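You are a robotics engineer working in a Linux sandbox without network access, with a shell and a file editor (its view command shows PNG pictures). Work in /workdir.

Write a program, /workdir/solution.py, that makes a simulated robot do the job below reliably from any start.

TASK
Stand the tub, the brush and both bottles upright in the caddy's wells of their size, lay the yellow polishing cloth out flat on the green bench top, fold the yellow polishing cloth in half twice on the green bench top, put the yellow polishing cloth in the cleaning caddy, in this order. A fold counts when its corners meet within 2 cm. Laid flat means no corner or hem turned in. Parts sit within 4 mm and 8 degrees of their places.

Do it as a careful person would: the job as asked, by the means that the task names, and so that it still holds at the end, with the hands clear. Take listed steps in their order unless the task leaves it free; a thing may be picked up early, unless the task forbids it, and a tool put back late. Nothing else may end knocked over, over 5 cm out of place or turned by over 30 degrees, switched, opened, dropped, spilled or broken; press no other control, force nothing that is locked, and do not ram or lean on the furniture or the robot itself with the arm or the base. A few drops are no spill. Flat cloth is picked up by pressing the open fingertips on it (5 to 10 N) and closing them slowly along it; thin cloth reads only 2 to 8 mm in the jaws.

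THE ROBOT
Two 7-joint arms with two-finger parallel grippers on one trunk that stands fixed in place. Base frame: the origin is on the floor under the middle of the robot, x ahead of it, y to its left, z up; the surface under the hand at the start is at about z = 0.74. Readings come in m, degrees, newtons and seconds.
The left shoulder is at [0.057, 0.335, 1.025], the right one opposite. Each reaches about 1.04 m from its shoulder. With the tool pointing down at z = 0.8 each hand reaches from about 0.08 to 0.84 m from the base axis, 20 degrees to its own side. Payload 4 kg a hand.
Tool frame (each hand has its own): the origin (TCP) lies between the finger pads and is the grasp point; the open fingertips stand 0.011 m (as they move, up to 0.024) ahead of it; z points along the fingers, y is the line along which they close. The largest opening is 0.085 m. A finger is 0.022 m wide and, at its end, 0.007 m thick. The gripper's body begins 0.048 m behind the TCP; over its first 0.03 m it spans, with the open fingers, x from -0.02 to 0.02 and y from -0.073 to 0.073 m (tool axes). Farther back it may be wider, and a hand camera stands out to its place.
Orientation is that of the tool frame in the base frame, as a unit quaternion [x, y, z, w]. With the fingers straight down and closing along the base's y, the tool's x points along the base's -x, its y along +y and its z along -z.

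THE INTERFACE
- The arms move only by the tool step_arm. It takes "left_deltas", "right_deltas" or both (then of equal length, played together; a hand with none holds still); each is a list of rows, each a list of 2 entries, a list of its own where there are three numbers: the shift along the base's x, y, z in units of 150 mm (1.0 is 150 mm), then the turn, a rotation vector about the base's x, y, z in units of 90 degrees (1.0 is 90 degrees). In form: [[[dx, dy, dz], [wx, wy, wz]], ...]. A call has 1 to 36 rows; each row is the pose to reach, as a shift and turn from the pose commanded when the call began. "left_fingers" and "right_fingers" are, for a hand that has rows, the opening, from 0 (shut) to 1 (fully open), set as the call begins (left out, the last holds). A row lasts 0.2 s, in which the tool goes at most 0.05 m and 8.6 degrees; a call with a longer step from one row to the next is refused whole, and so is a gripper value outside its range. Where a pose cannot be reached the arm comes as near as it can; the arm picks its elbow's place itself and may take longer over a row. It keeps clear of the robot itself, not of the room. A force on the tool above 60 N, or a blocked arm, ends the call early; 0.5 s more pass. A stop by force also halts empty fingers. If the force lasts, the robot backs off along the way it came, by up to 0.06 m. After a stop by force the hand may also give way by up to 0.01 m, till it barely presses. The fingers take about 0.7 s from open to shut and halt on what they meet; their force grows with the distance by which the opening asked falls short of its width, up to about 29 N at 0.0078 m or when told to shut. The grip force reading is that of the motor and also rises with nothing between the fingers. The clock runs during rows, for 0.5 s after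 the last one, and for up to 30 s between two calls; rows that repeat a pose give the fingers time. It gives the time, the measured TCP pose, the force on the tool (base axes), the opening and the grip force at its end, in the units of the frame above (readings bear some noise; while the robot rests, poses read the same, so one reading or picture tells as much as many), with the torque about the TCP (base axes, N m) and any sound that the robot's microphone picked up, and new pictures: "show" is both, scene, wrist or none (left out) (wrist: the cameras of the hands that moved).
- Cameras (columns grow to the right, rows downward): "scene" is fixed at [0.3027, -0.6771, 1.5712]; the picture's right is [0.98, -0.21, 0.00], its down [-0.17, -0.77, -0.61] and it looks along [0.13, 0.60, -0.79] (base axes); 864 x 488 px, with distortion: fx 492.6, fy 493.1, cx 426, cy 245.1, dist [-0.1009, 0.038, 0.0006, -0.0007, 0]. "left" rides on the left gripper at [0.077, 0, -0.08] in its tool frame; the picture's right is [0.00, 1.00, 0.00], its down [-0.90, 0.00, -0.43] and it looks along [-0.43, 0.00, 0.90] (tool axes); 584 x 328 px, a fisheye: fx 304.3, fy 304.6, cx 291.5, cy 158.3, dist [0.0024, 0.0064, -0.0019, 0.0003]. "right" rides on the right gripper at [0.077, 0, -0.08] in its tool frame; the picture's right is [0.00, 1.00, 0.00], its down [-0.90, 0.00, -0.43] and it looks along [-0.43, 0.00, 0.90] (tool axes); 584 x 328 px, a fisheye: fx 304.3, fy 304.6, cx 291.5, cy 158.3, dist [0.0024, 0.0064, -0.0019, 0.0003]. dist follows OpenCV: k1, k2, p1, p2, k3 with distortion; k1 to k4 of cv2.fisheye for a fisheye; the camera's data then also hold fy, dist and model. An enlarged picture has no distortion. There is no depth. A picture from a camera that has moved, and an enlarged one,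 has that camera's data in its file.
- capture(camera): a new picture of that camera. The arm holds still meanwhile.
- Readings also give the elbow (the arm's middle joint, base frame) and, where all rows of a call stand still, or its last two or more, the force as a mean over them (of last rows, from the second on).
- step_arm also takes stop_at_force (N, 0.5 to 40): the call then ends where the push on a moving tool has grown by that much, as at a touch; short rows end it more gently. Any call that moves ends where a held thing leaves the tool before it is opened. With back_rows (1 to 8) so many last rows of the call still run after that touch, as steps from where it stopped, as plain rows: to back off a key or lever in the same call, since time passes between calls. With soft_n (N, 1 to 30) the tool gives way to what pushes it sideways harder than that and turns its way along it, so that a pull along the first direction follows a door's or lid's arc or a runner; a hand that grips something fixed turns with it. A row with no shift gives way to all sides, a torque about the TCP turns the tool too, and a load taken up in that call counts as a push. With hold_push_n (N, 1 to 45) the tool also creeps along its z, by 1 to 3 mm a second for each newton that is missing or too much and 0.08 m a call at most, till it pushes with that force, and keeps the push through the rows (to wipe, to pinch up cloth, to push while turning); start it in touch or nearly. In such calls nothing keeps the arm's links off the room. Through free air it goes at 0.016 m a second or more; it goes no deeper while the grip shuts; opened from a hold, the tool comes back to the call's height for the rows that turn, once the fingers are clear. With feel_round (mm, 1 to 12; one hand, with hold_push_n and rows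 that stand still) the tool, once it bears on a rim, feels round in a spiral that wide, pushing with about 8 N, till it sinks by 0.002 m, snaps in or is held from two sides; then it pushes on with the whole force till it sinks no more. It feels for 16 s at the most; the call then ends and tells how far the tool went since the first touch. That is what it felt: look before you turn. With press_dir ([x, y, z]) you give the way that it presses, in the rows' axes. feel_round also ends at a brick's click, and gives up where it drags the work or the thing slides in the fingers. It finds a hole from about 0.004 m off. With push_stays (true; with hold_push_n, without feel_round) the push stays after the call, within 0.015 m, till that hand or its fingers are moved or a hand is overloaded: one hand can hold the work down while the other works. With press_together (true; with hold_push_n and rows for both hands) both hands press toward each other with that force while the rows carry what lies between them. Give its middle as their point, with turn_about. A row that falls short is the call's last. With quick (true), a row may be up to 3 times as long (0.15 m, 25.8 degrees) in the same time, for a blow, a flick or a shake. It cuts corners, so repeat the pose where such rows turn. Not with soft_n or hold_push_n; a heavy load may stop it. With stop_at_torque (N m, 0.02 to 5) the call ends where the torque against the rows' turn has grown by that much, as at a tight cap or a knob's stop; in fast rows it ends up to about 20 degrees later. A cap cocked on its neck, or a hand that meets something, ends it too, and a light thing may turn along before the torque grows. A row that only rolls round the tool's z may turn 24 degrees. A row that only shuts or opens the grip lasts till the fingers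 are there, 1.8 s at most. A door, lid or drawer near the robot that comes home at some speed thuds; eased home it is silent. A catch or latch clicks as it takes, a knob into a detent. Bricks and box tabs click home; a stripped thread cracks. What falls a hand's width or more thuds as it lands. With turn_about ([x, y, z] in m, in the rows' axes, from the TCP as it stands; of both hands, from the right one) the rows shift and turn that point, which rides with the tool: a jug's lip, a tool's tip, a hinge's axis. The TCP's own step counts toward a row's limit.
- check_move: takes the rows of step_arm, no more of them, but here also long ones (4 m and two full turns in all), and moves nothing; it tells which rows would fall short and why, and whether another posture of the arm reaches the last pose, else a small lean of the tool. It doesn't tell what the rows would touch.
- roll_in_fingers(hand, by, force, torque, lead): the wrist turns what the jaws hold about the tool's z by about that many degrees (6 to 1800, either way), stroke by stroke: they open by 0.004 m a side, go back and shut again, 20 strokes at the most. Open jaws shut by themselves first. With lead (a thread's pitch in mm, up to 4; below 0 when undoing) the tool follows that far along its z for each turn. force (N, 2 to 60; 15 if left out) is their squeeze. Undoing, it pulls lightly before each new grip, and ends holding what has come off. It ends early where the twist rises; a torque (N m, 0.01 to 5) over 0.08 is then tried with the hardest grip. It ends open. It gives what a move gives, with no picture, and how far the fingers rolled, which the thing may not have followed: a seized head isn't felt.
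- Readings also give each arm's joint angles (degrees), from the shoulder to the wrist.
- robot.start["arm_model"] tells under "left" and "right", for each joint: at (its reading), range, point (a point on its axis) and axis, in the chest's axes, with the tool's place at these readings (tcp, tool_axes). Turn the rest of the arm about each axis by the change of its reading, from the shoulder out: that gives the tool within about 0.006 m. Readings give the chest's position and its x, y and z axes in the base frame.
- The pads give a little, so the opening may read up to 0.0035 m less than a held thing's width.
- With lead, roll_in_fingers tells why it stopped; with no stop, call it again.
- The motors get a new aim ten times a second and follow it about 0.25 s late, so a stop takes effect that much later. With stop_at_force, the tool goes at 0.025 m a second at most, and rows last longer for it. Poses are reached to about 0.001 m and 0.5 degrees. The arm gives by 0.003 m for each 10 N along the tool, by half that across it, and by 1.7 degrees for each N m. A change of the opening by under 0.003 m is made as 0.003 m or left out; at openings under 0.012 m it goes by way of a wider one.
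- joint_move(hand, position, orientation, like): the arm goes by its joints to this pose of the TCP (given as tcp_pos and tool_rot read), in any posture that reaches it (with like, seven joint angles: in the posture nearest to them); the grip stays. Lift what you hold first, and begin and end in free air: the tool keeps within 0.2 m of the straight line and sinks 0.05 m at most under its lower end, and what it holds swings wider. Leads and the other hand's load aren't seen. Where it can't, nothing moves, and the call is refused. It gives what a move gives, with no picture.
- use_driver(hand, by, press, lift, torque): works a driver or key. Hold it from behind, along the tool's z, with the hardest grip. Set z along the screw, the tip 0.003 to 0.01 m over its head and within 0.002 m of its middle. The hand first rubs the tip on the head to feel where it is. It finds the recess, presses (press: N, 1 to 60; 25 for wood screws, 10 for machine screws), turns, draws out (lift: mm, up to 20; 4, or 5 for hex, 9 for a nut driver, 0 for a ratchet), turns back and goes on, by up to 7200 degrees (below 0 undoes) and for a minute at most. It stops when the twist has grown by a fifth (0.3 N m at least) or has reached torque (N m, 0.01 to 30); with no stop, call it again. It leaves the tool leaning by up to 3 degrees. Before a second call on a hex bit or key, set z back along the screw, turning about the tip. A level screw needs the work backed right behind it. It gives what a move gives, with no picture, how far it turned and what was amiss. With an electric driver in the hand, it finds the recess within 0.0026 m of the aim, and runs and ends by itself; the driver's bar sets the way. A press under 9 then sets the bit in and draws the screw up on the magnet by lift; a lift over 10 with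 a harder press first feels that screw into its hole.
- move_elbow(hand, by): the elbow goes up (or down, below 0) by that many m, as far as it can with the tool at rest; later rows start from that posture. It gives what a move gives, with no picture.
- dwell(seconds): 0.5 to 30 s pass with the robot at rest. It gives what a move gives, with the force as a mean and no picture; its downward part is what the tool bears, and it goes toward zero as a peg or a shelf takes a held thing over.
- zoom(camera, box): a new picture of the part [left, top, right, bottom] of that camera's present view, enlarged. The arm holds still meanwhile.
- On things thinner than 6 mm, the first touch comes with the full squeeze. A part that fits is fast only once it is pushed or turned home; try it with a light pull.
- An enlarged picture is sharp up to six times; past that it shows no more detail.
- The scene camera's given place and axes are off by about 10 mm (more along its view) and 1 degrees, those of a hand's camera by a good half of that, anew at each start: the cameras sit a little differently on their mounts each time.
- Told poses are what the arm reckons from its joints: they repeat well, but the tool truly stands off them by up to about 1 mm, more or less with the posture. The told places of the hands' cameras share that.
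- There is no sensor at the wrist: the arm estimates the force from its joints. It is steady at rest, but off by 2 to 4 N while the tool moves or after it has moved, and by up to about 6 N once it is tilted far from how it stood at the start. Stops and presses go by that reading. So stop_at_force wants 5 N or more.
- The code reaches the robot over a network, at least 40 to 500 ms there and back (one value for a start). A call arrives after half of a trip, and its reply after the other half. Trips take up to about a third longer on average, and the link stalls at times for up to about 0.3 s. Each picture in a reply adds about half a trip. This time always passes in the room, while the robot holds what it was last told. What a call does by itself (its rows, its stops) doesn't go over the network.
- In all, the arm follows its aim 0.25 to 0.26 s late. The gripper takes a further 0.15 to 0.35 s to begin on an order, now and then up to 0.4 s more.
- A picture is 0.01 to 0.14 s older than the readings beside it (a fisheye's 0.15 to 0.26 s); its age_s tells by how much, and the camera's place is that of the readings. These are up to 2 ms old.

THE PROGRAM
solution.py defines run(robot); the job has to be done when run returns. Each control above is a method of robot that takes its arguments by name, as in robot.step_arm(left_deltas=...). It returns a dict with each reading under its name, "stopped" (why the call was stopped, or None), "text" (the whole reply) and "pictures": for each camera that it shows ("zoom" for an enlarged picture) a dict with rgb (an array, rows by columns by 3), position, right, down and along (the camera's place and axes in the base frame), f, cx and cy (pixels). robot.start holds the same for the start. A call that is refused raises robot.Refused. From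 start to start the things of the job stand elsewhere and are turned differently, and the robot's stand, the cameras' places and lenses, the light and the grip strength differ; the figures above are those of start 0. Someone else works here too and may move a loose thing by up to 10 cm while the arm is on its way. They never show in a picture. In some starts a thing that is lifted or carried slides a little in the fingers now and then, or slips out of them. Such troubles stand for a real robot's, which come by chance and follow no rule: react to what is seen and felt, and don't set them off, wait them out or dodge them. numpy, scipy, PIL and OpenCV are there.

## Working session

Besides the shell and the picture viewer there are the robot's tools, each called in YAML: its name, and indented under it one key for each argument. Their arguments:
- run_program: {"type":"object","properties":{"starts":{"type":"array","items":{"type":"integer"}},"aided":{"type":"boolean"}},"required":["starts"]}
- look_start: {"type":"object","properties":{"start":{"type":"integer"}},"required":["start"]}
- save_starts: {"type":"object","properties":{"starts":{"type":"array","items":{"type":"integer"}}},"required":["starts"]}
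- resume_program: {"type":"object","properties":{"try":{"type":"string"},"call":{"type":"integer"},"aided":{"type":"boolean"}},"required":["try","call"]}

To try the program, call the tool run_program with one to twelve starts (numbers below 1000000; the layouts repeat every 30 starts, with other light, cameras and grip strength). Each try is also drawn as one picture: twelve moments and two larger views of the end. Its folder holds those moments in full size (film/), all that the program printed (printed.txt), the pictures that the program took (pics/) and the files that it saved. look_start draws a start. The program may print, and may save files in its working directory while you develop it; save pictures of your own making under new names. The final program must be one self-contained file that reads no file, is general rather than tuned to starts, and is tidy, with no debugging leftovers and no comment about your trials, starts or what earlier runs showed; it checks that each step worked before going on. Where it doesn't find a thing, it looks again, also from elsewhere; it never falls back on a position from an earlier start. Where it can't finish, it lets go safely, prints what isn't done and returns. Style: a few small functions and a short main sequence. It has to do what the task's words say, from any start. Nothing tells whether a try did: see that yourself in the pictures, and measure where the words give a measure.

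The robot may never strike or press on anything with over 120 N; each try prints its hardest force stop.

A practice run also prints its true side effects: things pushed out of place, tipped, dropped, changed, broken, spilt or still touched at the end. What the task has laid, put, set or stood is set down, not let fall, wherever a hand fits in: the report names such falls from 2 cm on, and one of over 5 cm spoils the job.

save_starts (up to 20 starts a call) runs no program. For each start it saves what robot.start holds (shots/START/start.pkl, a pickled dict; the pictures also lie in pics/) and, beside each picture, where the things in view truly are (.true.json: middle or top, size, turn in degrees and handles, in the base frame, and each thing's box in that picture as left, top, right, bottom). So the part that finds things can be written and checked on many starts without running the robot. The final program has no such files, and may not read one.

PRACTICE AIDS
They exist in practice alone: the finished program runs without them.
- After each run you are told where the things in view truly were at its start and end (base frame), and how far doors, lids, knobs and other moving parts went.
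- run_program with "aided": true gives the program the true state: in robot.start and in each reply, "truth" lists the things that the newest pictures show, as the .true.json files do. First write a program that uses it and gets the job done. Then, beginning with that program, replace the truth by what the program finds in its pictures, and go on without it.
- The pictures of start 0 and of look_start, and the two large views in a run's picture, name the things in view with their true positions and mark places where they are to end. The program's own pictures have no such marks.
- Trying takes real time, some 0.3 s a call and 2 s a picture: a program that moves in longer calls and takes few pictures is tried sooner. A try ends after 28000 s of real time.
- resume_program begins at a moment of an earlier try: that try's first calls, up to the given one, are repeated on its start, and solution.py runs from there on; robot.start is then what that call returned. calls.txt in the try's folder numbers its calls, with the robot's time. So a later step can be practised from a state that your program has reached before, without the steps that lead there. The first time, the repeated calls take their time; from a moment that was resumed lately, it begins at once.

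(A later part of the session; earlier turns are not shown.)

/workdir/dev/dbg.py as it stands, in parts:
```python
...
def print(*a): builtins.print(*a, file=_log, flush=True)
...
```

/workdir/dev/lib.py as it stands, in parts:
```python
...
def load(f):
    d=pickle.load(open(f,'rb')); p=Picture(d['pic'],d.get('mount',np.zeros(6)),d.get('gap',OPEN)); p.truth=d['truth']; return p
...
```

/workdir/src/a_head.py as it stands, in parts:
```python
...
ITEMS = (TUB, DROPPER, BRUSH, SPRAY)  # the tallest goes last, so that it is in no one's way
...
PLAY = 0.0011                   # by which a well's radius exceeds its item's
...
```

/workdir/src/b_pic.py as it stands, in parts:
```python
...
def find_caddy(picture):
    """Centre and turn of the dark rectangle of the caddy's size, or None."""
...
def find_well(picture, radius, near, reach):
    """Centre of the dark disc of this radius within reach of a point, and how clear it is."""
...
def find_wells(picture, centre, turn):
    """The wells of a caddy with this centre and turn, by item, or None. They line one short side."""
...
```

```bash
cd /workdir; cat src/c_rig.py src/d_items.py; cat dev/e15.py; cat dev/dbg.py; cat dev/build.sh
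```

```text
# ---------------------------------------------------------------- arms
# A pose is [x, y, z, heading, pitch, roll] of the shut fingertips, in m and degrees. The heading is
# the azimuth of the camera's side; pitch leans the fingers toward it, roll to the left of it.

UP = np.array([0, 0, 1.0, 0, 0, 0])
DOWN = Rotation.from_euler("x", np.pi)
ELBOW_OUT = [-15, 35, -40, 90, 25, 70, 0]
PARK = {"left": np.array([0.45, 0.42, 1.02, 0, 0, 0]), "right": np.array([0.45, -0.5, 1.02, 0, 0, 0])}


def pose(xy, z, heading=0.0, pitch=0.0, roll=0.0):
    return np.array([*xy, z, heading, pitch, roll], float)


def rotation(q):
    return Rotation.from_euler("ZXY", [q[3], q[5], -q[4]], degrees=True) * DOWN


def tcp(q):
    return q[:3] - rotation(q).apply([0, 0, TIP])


def leaned(q, lean):
    """The pose with its fingers leaned further by a horizontal vector, in degrees."""
    return q + [0, 0, 0, 0, np.dot(lean, unit(q[3])), np.dot(lean, unit(q[3] + 90))]


def in_reach(hand, q):
    wrist = q[:3] - rotation(q).apply([0, 0, 0.3335])
    return 0.27 <= norm(wrist - SHOULDER[hand]) <= 0.708


LEANS = sorted(np.arange(-45, 45.1, 0.5), key=abs)


def reachable(hand, q, level=False):
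    """The pose, leaned as little as the arm needs; with level, both fingertips stay equally high."""
    along = unit(q[3]) if level else direction(q[:2] - SHOULDER[hand][:2])
    return next((t for t in (leaned(q, a * along) for a in LEANS) if in_reach(hand, t)), q)


def viewpoint(hand, xy, distance, heading=0.0, pitch=17.5):
    """A pose from which the hand's camera sees a place on the bench, clear of the fingers."""
    for lean in LEANS:
        q = leaned(pose((0, 0), 0, heading, pitch), lean * direction(xy - SHOULDER[hand][:2]))
        q[:3] = np.r_[xy, BENCH] - rotation(q).apply(distance * np.array([-0.3, 0, 0.954]) + [0.077, 0, -0.08 - TIP])
        if in_reach(hand, q):
            break
    return q


class Rig:
    """The robot, moved through poses."""

    def __init__(self, robot):
        self.robot = robot
        self.pose = {hand: np.zeros(6) for hand in HANDS}
        self.mount = {hand: np.zeros(6) for hand in HANDS}
        self.note(robot.start)

    def note(self, reply):
        self.reply = reply
        for hand in HANDS:
            turn = Rotation.from_quat(reply[hand + "_tool_rot"])
            heading, roll, pitch = (turn * DOWN).as_euler("ZXY", degrees=True)
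            tip = reply[hand + "_tcp_pos"] + turn.apply([0, 0, TIP])
            self.pose[hand] = np.array([*tip, nearest(heading, self.pose[hand][3], 360), -pitch, roll])

    def gap(self, hand):
        return self.reply[hand + "_finger_gap"]

    def rows(self, ways, step):
        """Evenly paced poses along each hand's way, as many for each hand."""
        ways = {hand: np.vstack([self.pose[hand], way]) for hand, way in ways.items()}
        legs = np.diff(list(ways.values()), axis=1)
        counts = np.ceil(np.maximum(norm(legs[..., :3]) / step, norm(legs[..., 3:]) / 5.5).max(axis=0) + 1e-6)
        return {hand: [q if np.array_equal(a, b) else reachable(hand, q) for a, b, n in zip(way, way[1:], counts)
                       for q in np.linspace(a, b, int(n) + 1)[1:]] for hand, way in ways.items()}

    def move(self, ways, gap=None, step=0.04, wait=0, **options):
        """Take hands through their poses together. Returns why that was cut short, or None."""
        rows = {hand: way + way[-1:] * wait for hand, way in self.rows(ways, step).items()}
        for first in range(0, len(next(iter(rows.values()))), 36):
            for hand, way in rows.items():
                start, part = self.pose[hand], way[first:first + 36]
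                turns = [(rotation(q) * rotation(start).inv()).as_rotvec() / (np.pi / 2) for q in part]
                options[hand + "_deltas"] = [[list((tcp(q) - tcp(start)) / 0.15), list(w)] for q, w in zip(part, turns)]
                if gap is not None:
                    options[hand + "_fingers"] = min(gap / OPEN, 1.0)
                self.pose[hand] = part[-1]
            self.note(self.robot.step_arm(**options))
            if self.reply["stopped"]:
                return self.reply["stopped"]

    def shift(self, hands, by=(0, 0, 0), **options):
        return self.move({hand: self.pose[hand] + [*by, 0, 0, 0] for hand in hands}, **options)

    def rise(self, hands=HANDS, z=0.93):
        low = [hand for hand in hands if self.pose[hand][2] < z - 0.005]
        if low:
            self.move({hand: self.pose[hand] + (z - self.pose[hand][2]) * UP for hand in low})

    def swing(self, hand, q):
        """Go to a pose in free air by the joints, which unwinds the arm's posture."""
        self.rise([hand])
        self.pose[hand] = q
        self.note(self.robot.joint_move(hand=hand, position=list(tcp(q)), orientation=list(rotation(q).as_quat()), like=ELBOW_OUT))

    def look(self, hand, q=None, **options):
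        """The picture of the hand's camera, from that pose if one is given."""
        if q is not None:
            self.move({hand: q}, wait=1, **options)
        return Picture(self.robot.capture(camera=hand)["pictures"][hand], self.mount[hand], self.gap(hand))


# ---------------------------------------------------------------- the caddy and its items

GRASP_HEADING = -45             # aslant to the rows in the tray and in the caddy
GRASP_Z = RIM + 0.007           # fingertips just over the caddy's top when the item is seated
HOVER = 0.115                   # lift that clears the tallest item


class Caddy(NamedTuple):
    centre: np.ndarray
    turn: float                 # azimuth of the row of wells, which lie to the right of it
    wells: dict


def search(rig, hand, around, find, what, distance=0.52, pitch=17.5):
    """What `find` makes of the first picture in which it finds anything, trying several viewpoints."""
    for shift, heading in (((0, 0), 0), ((0.1, 0), 0), ((0, -0.1), -60), ((0, 0.1), 60), ((-0.08, 0), 0), ((0.15, 0), -90)):
        found = find(rig.look(hand, viewpoint(hand, np.add(around, shift), distance, heading, pitch), gap=OPEN))
        if found is not None:
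            return found
    raise Trouble(f"the {what} was not found")


def empty_caddy(picture):
    place = find_caddy(picture)
    return place and find_wells(picture, *place)


def calibrate(rig, hand):
    """Find the hand camera's true place on its mount by seeing the empty wells from all sides."""
    for _ in range(3):
        wells = search(rig, hand, (0.5, 0.13), empty_caddy, "caddy")
        middle, sightings = np.mean(list(wells.values()), axis=0), []
        for distance, heading, pitch in ((0.45, 0, 17.5), (0.26, 90, 0), (0.3, 0, 17.5), (0.26, -90, 0)):
            picture = rig.look(hand, viewpoint(hand, middle, distance, heading, pitch))
            found = {item: find_well(picture, item.radius + PLAY, xy, 0.02) for item, xy in wells.items()}
            sightings += [(picture.raw, item, picture.pixel(np.r_[xy, RIM])) for item, (xy, score) in found.items() if score > 0.75]
        if len(sightings) >= 14:
            mount, wells, misfit = fit_mount(sightings)
            if misfit < 1.5:
                rig.mount[hand] = mount
                return wells
    raise Trouble(f"the {hand} camera could not be calibrated")


def locate_item(rig, item, near):
    """Hover over the item and return its exact place if it stands there, else None."""
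    pictures, planes = [], []
    for heading in (GRASP_HEADING + 90, GRASP_HEADING):
        hover = reachable("left", pose(near + 0.045 * unit(heading), GRASP_Z + HOVER, heading), True)
        pictures.append(rig.look("left", hover, gap=OPEN))
        near = spot_item(pictures[-1], item)
        if near is None:
            return None
        normal = across(direction(near - pictures[-1].position[:2]))
        planes.append((normal, normal @ near))
    near = np.linalg.solve(*zip(*planes))
    for _ in range(2):
        near = np.linalg.solve(*zip(*(sight_item(picture, item, near) for picture in pictures)))
    print("overlap", [overlap(picture, item, np.r_[near, FLOOR]) for picture in pictures])  # DEV
    return near if min(overlap(picture, item, np.r_[near, FLOOR]) for picture in pictures) > 0.3 else None


def grasp_item(rig, item, xy):
    q = reachable("left", pose(xy, GRASP_Z, GRASP_HEADING), True)
    width = 2 * item.radius
    if rig.move({"left": [q + HOVER * UP, q + 0.07 * UP]}, gap=width + 0.016) or rig.move({"left": q}, step=0.015, stop_at_force=12):
        raise Trouble(f"the way down to the {item.name} was blocked")
    rig.move({"left": q})
    rig.shift(["left"], gap=width - 0.008)
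    if abs(rig.gap("left") - width) > 0.005:
        raise Trouble(f"the {item.name} was missed")
    held = rig.pose["left"].copy()
    foot = np.dot(xy - held[:2], unit(held[3])) * unit(held[3])
    rig.shift(["left"], [0, 0, HOVER], step=0.025)
    return held, foot


def insert_item(rig, item, held, foot, near):
    """Lower the held item into the well near that place."""
    picture = rig.look("left", pose(near - foot - 0.015 * unit(held[3]), held[2] + HOVER, *held[3:]), step=0.03)
    well, score = find_well(picture, item.radius + PLAY, near, 0.02)
    print("well", well - near, score)
    seated = pose(well - foot, held[2], *held[3:])
    rig.move({"left": [seated + HOVER * UP, seated + 0.07 * UP]}, step=0.025)
    rig.move({"left": seated - 0.003 * UP}, step=0.005, stop_at_force=6)
    rig.look("left")
    if rig.pose["left"][2] > seated[2] + 0.006:
        rig.shift(["left"], hold_push_n=10, feel_round=4, wait=2)
        rig.move({"left": np.r_[rig.pose["left"][:2], seated[2] - 0.003, held[3:]]}, step=0.004, stop_at_force=8)
    print("RESULT", item.name, (rig.pose["left"] - seated) * [1000, 1000, 1000, 1, 1, 1], rig.gap("left"))
    rig.shift(["left"], gap=2 * item.radius + 0.012)
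    rig.shift(["left"], [0, 0, HOVER])


def run(robot):
    rig = Rig(robot)
    for hand in HANDS: rig.swing(hand, PARK[hand])
    wells = calibrate(rig, "left"); print("RESULT mount", rig.mount["left"] * [1000, 1000, 1000, 57.3, 57.3, 57.3])
    for item in ITEMS:
        try:
            around = np.mean(list(wells.values()), axis=0) + [-0.16, 0.11]
            near = search(rig, "left", around, lambda p: spot_item(p, item), item.name, 0.42, -8)
            xy = locate_item(rig, item, near); print("RESULT", item.name, near, xy)
            if xy is None: continue
            held, foot = grasp_item(rig, item, xy); rig.look("left")
            insert_item(rig, item, held, foot, wells[item])
        except Trouble as e:
            print("RESULT trouble", e); rig.shift(["left"], gap=.06); rig.rise()
    rig.look("left", viewpoint("left", np.mean(list(wells.values()), axis=0), .35, 90, 0), gap=OPEN)
# ---- development only
import pickle, time, builtins
np.set_printoptions(precision=4, suppress=True, linewidth=200)
_log = open('log.txt', 'a'); _t0 = time.time()
def print(*a): builtins.print(*a, file=_log, flush=True)
class Spy:
    def __init__(s, robot): s.r = robot; s.start = robot.start; s.Refused = robot.Refused; s.n = 0; s.calls = 0; s.truth = None
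    def __getattr__(s, name):
        import sys
        def call(**kw):
            f = sys._getframe(1); chain = []
            while f and f.f_code.co_name != 'run': chain.append(f.f_code.co_name); f = f.f_back
            chain = [c for c in chain if c not in ('move', 'shift', 'look', '<lambda>', '<genexpr>', '<listcomp>', '<dictcomp>')][:2] or ['run']
            try: r = getattr(s.r, name)(**kw)
            except s.Refused as e: print('REFUSED', name, chain, e); raise
            s.calls += 1
            if name in ('capture', 'zoom'):
                p = next(iter(r['pictures'].values())); s.n += 1; s.truth = r.get('truth'); rig = sys._getframe(1).f_locals.get('self'); h = kw['camera']
                pickle.dump({'pic': p, 'truth': s.truth, 'mount': rig.mount[h], 'gap': rig.gap(h)}, open('%03d_%s.pkl' % (s.n, chain[0]), 'wb'))
                th = [t for t in s.truth or [] if 'own_corners' in t]
                print(f'#{s.calls} pic', s.n, h, chain, *([th[0]['own_corners'], th[0]['top_z'], th[0]['lies_open']] if th else []))
            else:
                hands = [h for h in HANDS if h + '_deltas' in kw or kw.get('hand') == h]
                extra = [l for l in r['text'].split('\n') if not l.startswith(('left_', 'right_', 'chest', 't:', 'left joints', 'right joints', 'stops so far'))]
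                print(f"#{s.calls} {time.time()-_t0:.0f}s t={r['t']}", chain, name[0], *[f"| {h[0]} {np.round(r[h+'_tcp_pos'],4)} F{r[h+'_wrist_force']} g{r[h+'_finger_gap']*1000:.1f}/{r[h+'_gripper_force']:.0f} q{np.round(r[h+'_joint angles']).astype(int).tolist()}".replace(', ', ',') for h in hands])
                if extra: print('   TEXT', extra)
            return r
        return call
_run = run
def run(robot):
    try: _run(Spy(robot))
    except Exception:
        import traceback; print(traceback.format_exc()); print('RESULT CRASH')
#!/bin/bash
# build.sh [main file] : debug build ; build.sh final
cd /workdir
if [ "$1" = final ]; then cat src/[a-z]_*.py | grep -v '# *DEV$' > solution.py; else cat src/[a-z]_*.py $1 dev/dbg.py > solution.py; fi
python3 -m py_compile solution.py
```

```bash
cd /workdir; ls runs/025_start34; grep -n -B6 -A8 "RESULT brush" runs/025_start34/log.txt | cut -c1-330 | tail -45; echo; grep -n -B10 -A3 "RESULT brush" runs/025_start44/log.txt | cut -c1-330 | tail -18
```

```text
001_search.pkl
002_calibrate.pkl
003_calibrate.pkl
004_calibrate.pkl
005_calibrate.pkl
006_search.pkl
007_locate_item.pkl
008_locate_item.pkl
009_run.pkl
010_insert_item.pkl
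011_insert_item.pkl
012_search.pkl
013_locate_item.pkl
014_locate_item.pkl
015_run.pkl
016_insert_item.pkl
017_insert_item.pkl
018_search.pkl
019_locate_item.pkl
020_locate_item.pkl
021_run.pkl
022_insert_item.pkl
023_insert_item.pkl
024_search.pkl
025_locate_item.pkl
026_locate_item.pkl
027_run.pkl
028_insert_item.pkl
029_insert_item.pkl
030_run.pkl
calls.txt
film
film.png
log.txt
pics
printed.txt
solution.py
62-#52 pic 18 left ['search'] [[0.462, -0.36, 0.741], [0.472, -0.266, 0.741], [0.305, -0.354, 0.741], [0.391, -0.463, 0.741]] 0.803 0.25
63-#53 183s t=124.4 ['locate_item'] s | l [0.297  0.13   0.9137] F[1.8,0.0,0.7] g85.1/0 q[6,15,-40,121,13,48,-99]
64-#54 pic 19 left ['locate_item'] [[0.462, -0.36, 0.741], [0.472, -0.266, 0.741], [0.305, -0.354, 0.741], [0.391, -0.463, 0.741]] 0.803 0.25
65-#55 190s t=129.7 ['locate_item'] s | l [0.2934 0.0726 0.9143] F[0.5,1.0,-0.2] g85.1/0 q[3,28,-62,114,30,56,-35]
66-#56 pic 20 left ['locate_item'] [[0.462, -0.36, 0.741], [0.472, -0.266, 0.741], [0.305, -0.354, 0.741], [0.391, -0.463, 0.741]] 0.803 0.25
67-overlap [np.float64(0.40932642487046633), np.float64(0.3744460856720827)]
68:RESULT brush [0.2651 0.0976] [0.2552 0.0991]
69-#57 194s t=132.8 ['grasp_item'] s | l [0.2549 0.0994 0.8688] F[1.0,0.3,2.5] g40.0/0 q[6,27,-59,126,35,44,-42]
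70-#58 198s t=136.6 ['grasp_item'] s | l [0.2553 0.0985 0.7991] F[1.3,0.4,2.8] g40.0/0 q[17,35,-44,130,48,33,-54]
71-#59 200s t=137.8 ['grasp_item'] s | l [0.2555 0.0997 0.799 ] F[0.6,-1.0,0.8] g40.3/0 q[17,35,-44,131,49,31,-55]
72-#60 204s t=140.0 ['grasp_item'] s | l [0.2554 0.0992 0.7991] F[0.5,-1.0,0.8] g24.3/33 q[17,35,-44,131,49,31,-55]
73-#61 207s t=141.9 ['grasp_item'] s | l [0.255  0.0997 0.9141] F[0.3,-0.7,-1.8] g24.3/32 q[-3,22,-66,122,26,51,-34]
74-#62 pic 21 left ['run'] [[0.462, -0.36, 0.741], [0.472, -0.266, 0.741], [0.305, -0.354, 0.741], [0.391, -0.463, 0.741]] 0.803 0.25
75-#63 213s t=145.1 ['insert_item'] s | l [ 0.385  -0.0353  0.9138] F[-0.5,0.8,0.2] g24.3/32 q[18,42,-54,88,36,67,-33]
76-#64 pic 22 left ['insert_item'] [[0.462, -0.36, 0.741], [0.472, -0.266, 0.741], [0.305, -0.354, 0.741], [0.391, -0.463, 0.741]] 0.803 0.25
--
80-   TEXT ["stopped in row 3 (left hand): the force on the tool changed by as much as was asked; the commanded pose now lies on the row's line, as far along as the tool got"]
81-#67 pic 23 left ['insert_item'] [[0.462, -0.36, 0.741], [0.472, -0.266, 0.741], [0.305, -0.354, 0.741], [0.391, -0.463, 0.741]] 0.803 0.25
82-#68 256s t=167.2 ['insert_item'] s | l [ 0.3968 -0.0458  0.8721] F[0.2,0.1,9.1] g24.3/32 q[21,46,-48,89,37,62,-33]
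83-   TEXT ['the left tool went since the first touch: [0.0012, -0.0003, -0.0001]']
84-#69 259s t=168.6 ['insert_item'] s | l [ 0.3964 -0.0461  0.8723] F[0.3,-0.5,2.3] g24.3/32 q[21,46,-48,88,37,62,-33]
85-   TEXT ["stopped in row 3 (left hand): the force on the tool changed by as much as was asked; the commanded pose now lies on the row's line, as far along as the tool got"]
86:RESULT brush [ 0.9109 -0.8063 73.2     0.1496 -0.0003 -0.0005] 0.0243
87-#70 261s t=170.2 ['insert_item'] s | l [ 0.3965 -0.0452  0.8723] F[0.8,-0.6,0.5] g36.5/0 q[21,46,-48,89,37,62,-33]
88-#71 263s t=171.7 ['insert_item'] s | l [ 0.3964 -0.0452  0.9874] F[1.1,1.2,1.3] g36.5/0 q[19,38,-53,78,30,78,-27]
89-#72 266s t=174.7 ['search'] s | l [0.3708 0.064  1.0499] F[1.5,-1.5,1.7] g84.8/0 q[6,25,-47,82,12,85,-52]
90-#73 pic 24 left ['search'] [[0.462, -0.36, 0.741], [0.472, -0.266, 0.741], [0.305, -0.354, 0.741], [0.391, -0.463, 0.741]] 0.803 0.25
91-#74 271s t=178.4 ['locate_item'] s | l [0.2864 0.0684 0.9142] F[0.7,0.1,1.4] g84.8/0 q[22,19,-34,115,13,50,-108]
92-#75 pic 25 left ['locate_item'] [[0.462, -0.36, 0.741], [0.472, -0.266, 0.741], [0.305, -0.354, 0.741], [0.391, -0.463, 0.741]] 0.803 0.25
93-#76 278s t=183.7 ['locate_item'] s | l [0.2852 0.0061 0.9142] F[0.8,-0.5,0.6] g84.8/0 q[16,32,-57,106,31,59,-41]
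94-#77 pic 26 left ['locate_item'] [[0.462, -0.36, 0.741], [0.472, -0.266, 0.741], [0.305, -0.354, 0.741], [0.391, -0.463, 0.741]] 0.803 0.25

70-#57 182s t=113.3 ['grasp_item'] s | l [0.2578 0.0911 0.8688] F[0.0,0.0,0.3] g40.6/0 q[6,29,-59,124,35,46,-42]
71-#58 185s t=116.8 ['grasp_item'] s | l [0.2588 0.0914 0.7984] F[0.2,0.6,0.4] g40.6/0 q[17,36,-45,130,49,33,-55]
72-#59 186s t=117.6 ['grasp_item'] s | l [0.2588 0.0911 0.7989] F[-0.2,1.0,0.3] g40.6/0 q[18,36,-44,130,50,32,-56]
--
77-#64 pic 22 left ['insert_item'] [[0.462, -0.36, 0.741], [0.472, -0.266, 0.741], [0.305, -0.354, 0.741], [0.391, -0.463, 0.741]] 0.803 0.25
78-well [-0.0004  0.0003] 0.6188694
79-#65 202s t=125.0 ['insert_item'] s | l [ 0.4013 -0.0352  0.8688] F[-0.6,0.8,1.5] g24.3/36 q[18,47,-51,89,40,63,-34]
80-#66 205s t=126.2 ['insert_item'] s | l [ 0.4018 -0.0359  0.8689] F[-0.4,-0.5,-0.2] g24.3/36 q[18,47,-51,89,40,63,-34]
81-   TEXT ["stopped in row 2 (left hand): the force on the tool changed by as much as was asked; the commanded pose now lies on the row's line, as far along as the tool got"]
82-#67 pic 23 left ['insert_item'] [[0.462, -0.36, 0.741], [0.472, -0.266, 0.741], [0.305, -0.354, 0.741], [0.391, -0.463, 0.741]] 0.803 0.25
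83-#68 239s t=143.7 ['insert_item'] s | l [ 0.402  -0.0358  0.8687] F[0.9,0.1,8.2] g24.3/36 q[19,46,-49,90,38,62,-34]
84-   TEXT ['the left tool went since the first touch: [-0.0006, 0.0003, 0.0]']
85-#69 242s t=144.9 ['insert_item'] s | l [ 0.4022 -0.0355  0.869 ] F[-0.8,0.7,2.6] g24.3/36 q[19,46,-49,89,38,62,-33]
86-   TEXT ["stopped in row 3 (left hand): the force on the tool changed by as much as was asked; the commanded pose now lies on the row's line, as far along as the tool got"]
87:RESULT brush [ 0.0342  0.5579 70.1     0.0001  0.0625  0.1495] 0.0243
88-#70 244s t=146.2 ['insert_item'] s | l [ 0.4006 -0.035   0.8685] F[-0.7,0.5,1.0] g36.5/0 q[19,46,-49,90,38,62,-33]
89-#71 246s t=147.4 ['insert_item'] s | l [ 0.4016 -0.0345  0.9841] F[1.0,0.2,-0.6] g36.5/0 q[18,39,-54,79,31,78,-27]
90-#72 249s t=150.1 ['search'] s | l [0.3781 0.0744 1.0496] F[0.2,0.4,-0.4] g85.1/0 q[4,26,-48,82,13,85,-51]
```

```bash
cd /workdir; cat dev/lib.py; cat > /tmp/a.py <<'E'
exec(open('/workdir/dev/lib.py').read())
import pickle,cv2,numpy as np
ims=[]
for s in (34,44):
    for f in ('021_run','022_insert_item','023_insert_item'):
        d=pickle.load(open(f'/workdir/runs/025_start{s}/{f}.pkl','rb'))
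        ims.append(d['pic']['rgb'])
        print(s,f,[(t['name'],t.get('middle'),t.get('top')) for t in d['truth'] if 'brush' in t['name'] or 'bottle' in t['name'] or 'tub' in t['name']])
im=np.vstack([np.hstack(ims[:3]),np.hstack(ims[3:])])
cv2.imwrite('/workdir/pics/v.png',im[...,::-1])
E
python3 /tmp/a.py
```

```text
import pickle,glob,sys,os,builtins
exec(''.join(open(f).read() for f in sorted(glob.glob('/workdir/src/[a-z]_*.py'))))
np.set_printoptions(precision=4,suppress=True,linewidth=200)
def load(f):
    d=pickle.load(open(f,'rb')); p=Picture(d['pic'],d.get('mount',np.zeros(6)),d.get('gap',OPEN)); p.truth=d['truth']; return p
def true(p,name,key='centre'):
    t=[t for t in p.truth or [] if name in t['name'] and key in t]; return np.array(t[0][key]) if t else None
def sheet(ims,c,out='/workdir/pics/v.png'):
    ims=list(ims)
    while len(ims)%c: ims.append(ims[0]*0)
    cv2.imwrite(out,np.vstack([np.hstack(ims[i:i+c]) for i in range(0,len(ims),c)]))
34 021_run [('green swab tub', None, None), ('red keyboard brush', None, None), ('orange dropper bottle', None, None), ('bottle tray', None, None)]
34 022_insert_item [('green swab tub', None, None), ('red keyboard brush', None, None), ('orange dropper bottle', None, None), ('bottle tray', None, None)]
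34 023_insert_item [('green swab tub', None, None), ('red keyboard brush', None, None), ('orange dropper bottle', None, None), ('bottle tray', None, None)]
44 021_run [('green swab tub', None, None), ('red keyboard brush', None, None), ('orange dropper bottle', None, None), ('bottle tray', None, None)]
44 022_insert_item [('green swab tub', None, None), ('red keyboard brush', None, None), ('orange dropper bottle', None, None), ('bottle tray', None, None)]
44 023_insert_item [('green swab tub', None, None), ('red keyboard brush', None, None), ('orange dropper bottle', None, None), ('bottle tray', None, None)]
```

View /workdir/pics/v.png

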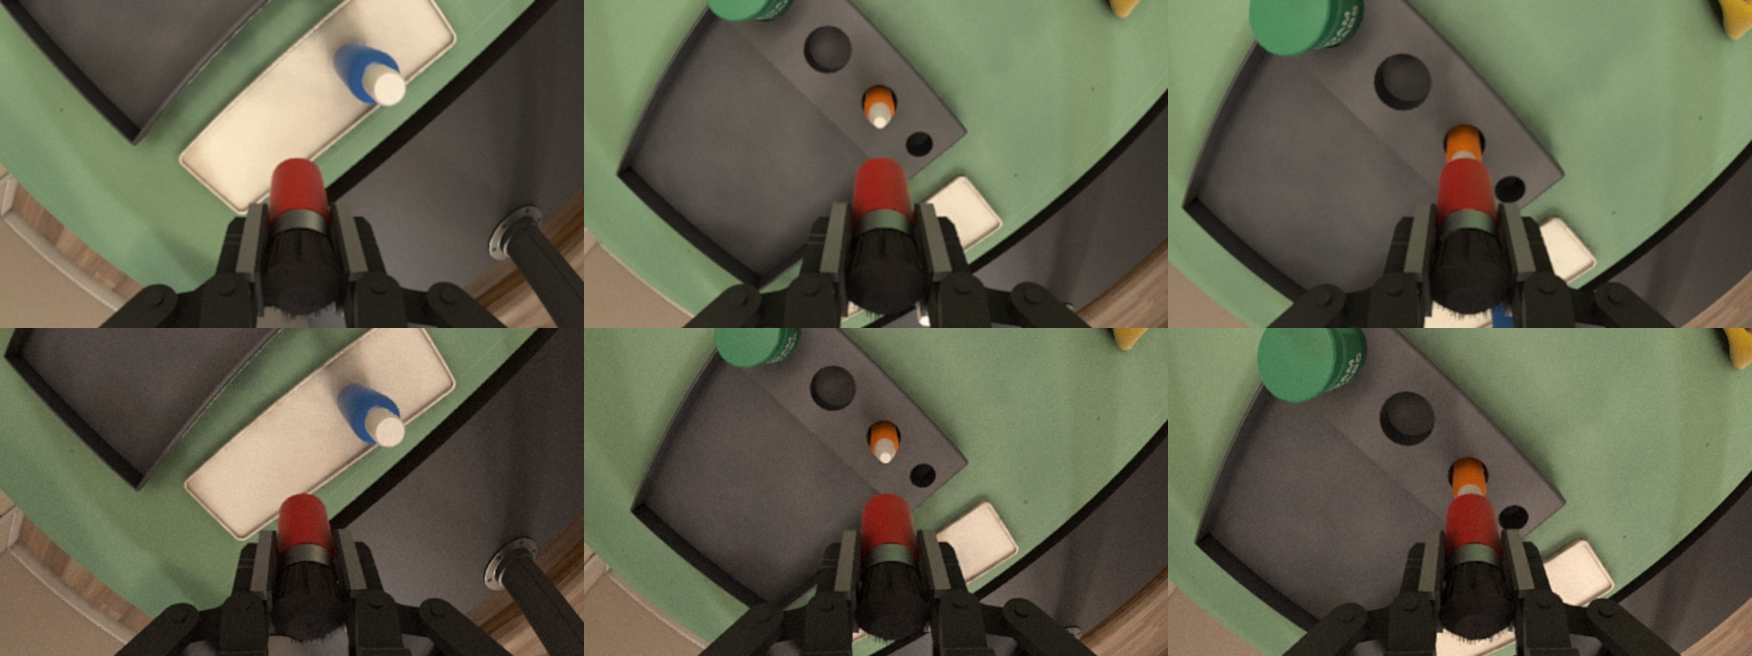

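```bash
cd /workdir; cat > /tmp/a.py <<'E'
exec(open('/workdir/dev/lib.py').read())
for s in (34,44,42,30):
    p=load(f'/workdir/runs/025_start{s}/001_search.pkl')
    pl=find_caddy(p); print(s,pl)
    w=find_wells(p,*pl); print({k.name:v for k,v in w.items()})
    print([t for t in p.truth if 'caddy' in t['name']])
    for it in ITEMS:
        print(it.name,[round(find_well(p,it.radius+PLAY,xy,.004)[1],2) for xy in w.values()])
E
python3 /tmp/a.py; grep RESULT runs/025_start34/log.txt; grep well runs/025_start34/log.txt;  grep -n "well\|RESULT" runs/025_start42/log.txt
```

```text
34 (array([0.444, 0.06 ]), np.float64(0.0))
{'tub': array([ 0.5183, -0.0533]), 'dropper bottle': array([ 0.3978, -0.0494]), 'brush': array([ 0.3978, -0.0493]), 'spray bottle': array([ 0.4527, -0.0512])}
[{'name': 'cleaning caddy', 'centre': [0.44, 0.063, 0.754], 'size': [0.292, 0.216, 0.028], 'yaw': -92.0, 'tilt': 0, 'foot_top_z': [0.74, 0.768]}, {'name': 'cleaning caddy', 'top': [0.441, 0.097, 0.744], 'size': [0.212, 0.204], 'yaw': -92.0}]
tub [np.float32(0.97), np.float32(0.06), np.float32(0.07), np.float32(0.36)]
dropper bottle [np.float32(-0.12), np.float32(1.0), np.float32(1.0), np.float32(0.45)]
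brush [np.float32(-0.08), np.float32(1.0), np.float32(1.0), np.float32(0.65)]
spray bottle [np.float32(0.38), np.float32(0.43), np.float32(0.44), np.float32(1.0)]
44 (array([0.448, 0.064]), np.float64(0.0))
{'tub': array([ 0.523 , -0.0442]), 'dropper bottle': array([ 0.4047, -0.0439]), 'brush': array([ 0.4048, -0.0441]), 'spray bottle': array([ 0.4589, -0.044 ])}
[{'name': 'cleaning caddy', 'centre': [0.444, 0.074, 0.754], 'size': [0.292, 0.216, 0.028], 'yaw': -91.0, 'tilt': 0, 'foot_top_z': [0.74, 0.768]}, {'name': 'cleaning caddy', 'top': [0.445, 0.108, 0.744], 'size': [0.212, 0.204], 'yaw': -91.0}]
tub [np.float32(0.98), np.float32(0.03), np.float32(0.04), np.float32(0.34)]
dropper bottle [np.float32(0.01), np.float32(1.0), np.float32(1.0), np.float32(0.35)]
brush [np.float32(-0.09), np.float32(1.0), np.float32(1.0), np.float32(0.6)]
spray bottle [np.float32(0.43), np.float32(0.42), np.float32(0.42), np.float32(1.0)]
42 (array([0.444, 0.204]), np.float64(0.0))
{'tub': array([0.5186, 0.0955]), 'dropper bottle': array([0.3552, 0.0976]), 'brush': array([0.4008, 0.0971]), 'spray bottle': array([0.4546, 0.0964])}
[{'name': 'cleaning caddy', 'centre': [0.443, 0.207, 0.754], 'size': [0.292, 0.216, 0.028], 'yaw': -91.0, 'tilt': 0, 'foot_top_z': [0.74, 0.768]}, {'name': 'cleaning caddy', 'top': [0.443, 0.241, 0.744], 'size': [0.212, 0.204], 'yaw': -91.0}]
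tub [np.float32(1.0), np.float32(0.11), np.float32(0.05), np.float32(0.33)]
dropper bottle [np.float32(-0.07), np.float32(1.0), np.float32(1.0), np.float32(0.31)]
brush [np.float32(-0.09), np.float32(0.8), np.float32(1.0), np.float32(0.49)]
spray bottle [np.float32(0.35), np.float32(0.33), np.float32(0.42), np.float32(1.0)]
30 (array([0.544, 0.084]), np.float64(0.0))
{'tub': array([ 0.6188, -0.0287]), 'dropper bottle': array([ 0.4531, -0.0255]), 'brush': array([ 0.4996, -0.0263]), 'spray bottle': array([ 0.554 , -0.0275])}
[{'name': 'cleaning caddy', 'centre': [0.538, 0.09, 0.754], 'size': [0.292, 0.216, 0.028], 'yaw': -91.0, 'tilt': 0, 'foot_top_z': [0.74, 0.768]}, {'name': 'cleaning caddy', 'top': [0.538, 0.124, 0.744], 'size': [0.212, 0.204], 'yaw': -91.0}]
tub [np.float32(0.99), np.float32(0.09), np.float32(0.03), np.float32(0.33)]
dropper bottle [np.float32(-0.05), np.float32(1.0), np.float32(1.0), np.float32(0.29)]
brush [np.float32(-0.1), np.float32(0.89), np.float32(1.0), np.float32(0.47)]
spray bottle [np.float32(0.31), np.float32(0.25), np.float32(0.41), np.float32(1.0)]
RESULT mount [-3.4157 -0.2358  8.0509 -0.432   0.2539  0.009 ]
RESULT tub [0.2694 0.1652] [0.2575 0.1675]
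RESULT tub [ 0.3328 -0.0501  0.3011  0.0013  0.1676  0.1939] 0.0442
RESULT dropper bottle [ 0.2528 -0.0202] [ 0.2499 -0.0205]
RESULT dropper bottle [-0.4823 -0.1525  0.      0.      0.      0.    ] 0.0195
RESULT brush [0.2651 0.0976] [0.2552 0.0991]
RESULT brush [ 0.9109 -0.8063 73.2     0.1496 -0.0003 -0.0005] 0.0243
RESULT spray bottle [0.2548 0.0372] [0.2522 0.0372]
RESULT spray bottle [ 0.2604 -0.4593  0.      0.3614  0.      0.0008] 0.032
well [-0.0004 -0.    ] 1.0000001
well [ 0.0007 -0.0007] 0.61015785
well [ 0.0008 -0.0001] 0.5521511
well [ 0.0002 -0.0001] 1.0000001
13:RESULT mount [-2.1034  1.8946 -1.1192 -0.0799  0.1746  0.3698]
21:RESULT tub [0.2532 0.2442] [0.2561 0.2422]
30:well [-0.     -0.0002] 1.0000001
39:RESULT tub [-2.6045  0.3663  8.9878  0.6329  0.2358 -0.2355] 0.0435
49:RESULT dropper bottle [0.2499 0.0582] [0.2469 0.0547]
58:well [-0.0031  0.0033] 1.0000001
63:RESULT dropper bottle [ 0.6388 -0.3824 -0.0004  0.1498 -0.212  -0.0882] 0.0195
73:RESULT brush [0.2618 0.1764] [0.2528 0.1744]
82:well [-0.0027  0.0023] 1.0000001
87:RESULT brush [-0.514  -0.3268  0.2     0.      0.      0.    ] 0.0243
97:RESULT spray bottle [0.2519 0.1147] [0.2496 0.112 ]
106:well [-0.0026  0.0008] 1.0000001
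111:RESULT spray bottle [ 0.5137  0.1213  0.2998  0.0442 -0.0442  0.1058] 0.0324
```

```bash
cd /workdir; cat dev/base3.py
```

```text
import time, pickle, os
import numpy as np, cv2
from scipy.spatial.transform import Rotation as Rot
np.set_printoptions(precision=4, suppress=True, linewidth=200)
HANDS = ('left', 'right'); S = {'left': 1, 'right': -1}
_log = open('log.txt', 'a')
def print(*a, flush=True, _p=print): _p(*a, file=_log, flush=True)
SHOULDER = {'left': np.array([.057, .335, 1.025]), 'right': np.array([.057, -.335, 1.025])}
TIP = .024; UP = np.array([0, 0, 1, 0, 0, 0.]); BENCH = .74; DOWN = Rot.from_euler('x', np.pi)
def unit(deg): return np.array([np.cos(np.radians(deg)), np.sin(np.radians(deg))])
def angle(v): return np.degrees(np.arctan2(v[1], v[0]))
def nrm(v): return v / np.linalg.norm(v)
def perp(v): return np.array([-v[1], v[0]])
def nearest(a, mid, period=180): return (a - mid + period / 2) % period - period / 2 + mid
def rotation(q): return Rot.from_euler('ZXY', [q[3], q[5], -q[4]], degrees=True) * DOWN
def pose(p, heading=0., pitch=0., roll=0.): return np.array([*p, heading, pitch, roll], float)
def leaned(q, lean): return q + [0, 0, 0, 0, np.dot(lean, unit(q[3])), np.dot(lean, unit(q[3] + 90))]
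def tcp(q): return q[:3] - TIP * rotation(q).apply([0, 0, 1])
def wrist_span(h, q): return np.linalg.norm(q[:3] - .3335 * rotation(q).apply([0, 0, 1]) - SHOULDER[h])
def reachable(h, q, level=False):
    along = unit(q[3]) if level else nrm(q[:2] - SHOULDER[h][:2])
    for a in sorted(np.arange(-45, 45.1, .5), key=abs):
        t = leaned(q, a * along)
        if .27 <= wrist_span(h, t) <= .708: return t
    return q
def short(gap): return .013 * (gap / .085) ** 2.6
def mm(v): return (np.asarray(v) * 1000).round().astype(int).tolist()

class R:
    def __init__(s, robot):
        s.robot = robot; s.last = robot.start; s.cmd = {h: np.zeros(6) for h in HANDS}; s.t0 = time.time(); s.n = 0
        for h in HANDS: s.sync(h)
    def sync(s, h):
        r = Rot.from_quat(s.last[h + '_tool_rot']); hd, roll, pitch = (r * DOWN).as_euler('ZXY', degrees=True)
        s.cmd[h] = pose(s.last[h + '_tcp_pos'] + TIP * r.apply([0, 0, 1]), nearest(hd, s.cmd[h][3], 360), -pitch, roll)
    def log(s, tag, hands=HANDS):
        r = s.last
        print(f"[{time.time()-s.t0:4.0f} t={r.get('t')}] {tag}", r.get('stopped') or '', *[f" {h[0]}: {s.cmd[h][:3]} {s.cmd[h][3:].round(0)} F{r[h+'_wrist_force']} gap {r[h+'_finger_gap']} gf {r[h+'_gripper_force']} q{np.round(r[h+'_joint angles']).astype(int).tolist()}" for h in hands], flush=True)
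    def home(s, h, q):
        s.last = s.robot.joint_move(hand=h, position=tcp(q).tolist(), orientation=rotation(q).as_quat().tolist(), like=[-15, 35, -40, 90, 25, 70, 0])
        s.cmd[h] = q.copy(); s.sync(h); s.log('home', [h])
    def move(s, ways, gaps=None, step=.045, hold=0, tag='', **kw):
        ways = {h: np.vstack([s.cmd[h], w]) for h, w in ways.items()}
        rows = {h: [] for h in ways}
        for k in range(len(next(iter(ways.values()))) - 1):
            n = max(max(np.linalg.norm(w[k+1, :3] - w[k, :3]) / step, np.linalg.norm(w[k+1, 3:] - w[k, 3:]) / 5.5, 1) for w in ways.values())
            for h, w in ways.items(): rows[h] += [reachable(h, q) if np.any(w[k] != w[k+1]) else q for q in np.linspace(w[k], w[k+1], int(np.ceil(n)) + 1)[1:]]
        for h in rows: rows[h] += [rows[h][-1]] * hold
        for a in range(0, len(next(iter(rows.values()))), 36):
            args = dict(kw); goal = {}
            for h, p in rows.items():
                q0 = s.cmd[h]; p = p[a:a + 36]; goal[h] = p[-1]
                args[h + '_deltas'] = [[((tcp(q) - tcp(q0)) / .15).tolist(), ((rotation(q) * rotation(q0).inv()).as_rotvec() / (np.pi / 2)).tolist()] for q in p]
                if gaps and h in gaps: args[h + '_fingers'] = float(np.clip(gaps[h] / .085, 0, 1))
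            s.last = s.robot.step_arm(**args)
            extra = [l for l in s.last['text'].split('\n') if not l.startswith(('left_', 'right_', 'chest', 't:', 'left joints', 'right joints', 'stops so far')) or 'reach' in l]
            if extra: print('   TEXT', extra)
            for h in rows:
                s.cmd[h] = goal[h]; s.sync(h)
                if not (s.last['stopped'] or 'hold_push_n' in kw) and np.linalg.norm(s.cmd[h][:3] - goal[h][:3]) > .012: print('SHORT', tag, h, mm(goal[h][:3]), mm(s.cmd[h][:3] - goal[h][:3]))
            if s.last['stopped']: break
        s.log(tag, list(rows))
        return s.last
    def shift(s, hands, d, **kw):
        d = np.r_[d, np.zeros(6 - len(d))]
        return s.move({h: s.cmd[h] + d for h in hands}, **kw)
    def gap(s, h): return s.last[h + '_finger_gap']
    def grips(s): return ' '.join(f"{s.gap(h)*1000:.1f}/{s.last[h + '_gripper_force']:.0f}" for h in HANDS)
    def pic(s, cam, name, box=None):
        r = s.robot.capture(camera=cam) if box is None else s.robot.zoom(camera=cam, box=[int(v) for v in box])
        p = r['pictures']['zoom' if box is not None else cam]
        pickle.dump({'pic': p, 'truth': r.get('truth'), 'state': {k: v for k, v in s.last.items() if k != 'pictures'}}, open(name + '.pkl', 'wb'))
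        th = cloth_truth(r); s.truth = r.get('truth')
        print('pic', name, th and (th['own_corners'], th['top_z'], th['lies_open']), flush=True)
        s.cloth = th or s.cloth
        return np.array(s.cloth['own_corners'])

def cloth_truth(rep):
    for th in rep.get('truth') or []:
        if 'own_corners' in th: return th
PARK = {'left': pose([.45, .30, 1.0]), 'right': pose([.45, -.45, 1.0])}
def view(xy, height, heading=0, tilt=0):
    q = pose([0, 0, 0], heading, 25.5 - tilt); r = rotation(q); along = r.apply([-.43, 0, .903])
    q[:3] = np.r_[xy, BENCH] - along * height / -along[2] - r.apply([.077, 0, -.08 - TIP])
    return q
def press(r, gaps, push, shift=(0,), tag='shut', hold=0):
    r.shift(HANDS, shift, gaps=gaps if gaps is None else {h: gaps for h in HANDS}, hold=hold, hold_push_n=push, press_dir=[0, 0, -1], tag=tag)
def land(r, spots, gap, push, thick=.0045):
    """spots: hand -> (xy, heading[, pitch])"""
    q = {h: reachable(h, pose([*s[0], BENCH + thick - short(gap)], *s[1:]), True) for h, s in spots.items()}
    for p in q.values(): p[2] += .011 * abs(np.sin(np.radians(p[4])))
    r.move({h: [q[h] + .14 * UP, q[h] + .02 * UP, q[h]] for h in q}, {h: gap for h in q}, tag='over')
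    press(r, None, push, tag='press', hold=3)
def pinch(r, spots, gap=.04, push=7, thick=.0045):
    land(r, spots, gap, push, thick); press(r, 0, push)
    r.shift(HANDS, [0, 0, .012], gaps={h: 0 for h in HANDS}, tag='held')
def carry(r, way, turn=0, step=.035, tag='', slack=.002, pitch=None, **kw):
    """way: (x, y, z, lean_x, lean_y) of the middle between the hands; the pair turns by `turn` degrees on the way to the second point"""
    m = pair_mid(r); ways = {}
    way = [np.r_[w, np.zeros(5 - len(w)), turn * (k > 0)] for k, w in enumerate(way)]
    if turn: way[1:2] = np.linspace(way[0], way[1], int(abs(turn) // 12) + 2)[1:]
    for h in HANDS:
        o = r.cmd[h][:2] - m; d = np.linalg.norm(o) - slack / 2
        ways[h] = [leaned(pose([*(w[:2] + d * unit(angle(o) + w[5])), w[2]], r.cmd[h][3] + w[5], (pitch or {}).get(h, 0)), w[3:5]) for w in way]
    return r.move(ways, step=step, tag=tag, **kw)
def pair_angle(r): return angle(r.cmd['left'][:2] - r.cmd['right'][:2])
def pair_mid(r): return (r.cmd['left'][:2] + r.cmd['right'][:2]) / 2

STARTS = {(0.4885, 0.2384): 25, (0.5086, 0.308): 1, (0.4749, 0.2645): 2, (0.5408, 0.3935): 3, (0.5095, 0.188): 4, (0.4678, 0.2766): 5, (0.5045, 0.3726): 6, (0.4728, 0.4057): 7, (0.4598, 0.2894): 8, (0.4597, 0.2902): 9, (0.4221, 0.4834): 10, (0.435, 0.3249): 11, (0.4354, 0.3257): 12, (0.5681, 0.422): 13, (0.4287, 0.1653): 14, (0.4921, 0.231): 15, (0.4949, 0.3097): 16, (0.4892, 0.3463): 17, (0.4952, 0.3843): 18, (0.4862, 0.2418): 19, (0.4593, 0.2907): 20, (0.4476, 0.3086): 21, (0.4952, 0.4107): 22, (0.4632, 0.3963): 23, (0.4894, 0.2347): 24, (0.4936, 0.2259): 26, (0.4122, 0.2045): 27, (0.4888, 0.393): 28, (0.5427, 0.5209): 29}
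def which(robot): return min(STARTS.items(), key=lambda kv: np.linalg.norm(np.subtract(kv[0], robot.start['left_tcp_pos'][:2])))[1]
```

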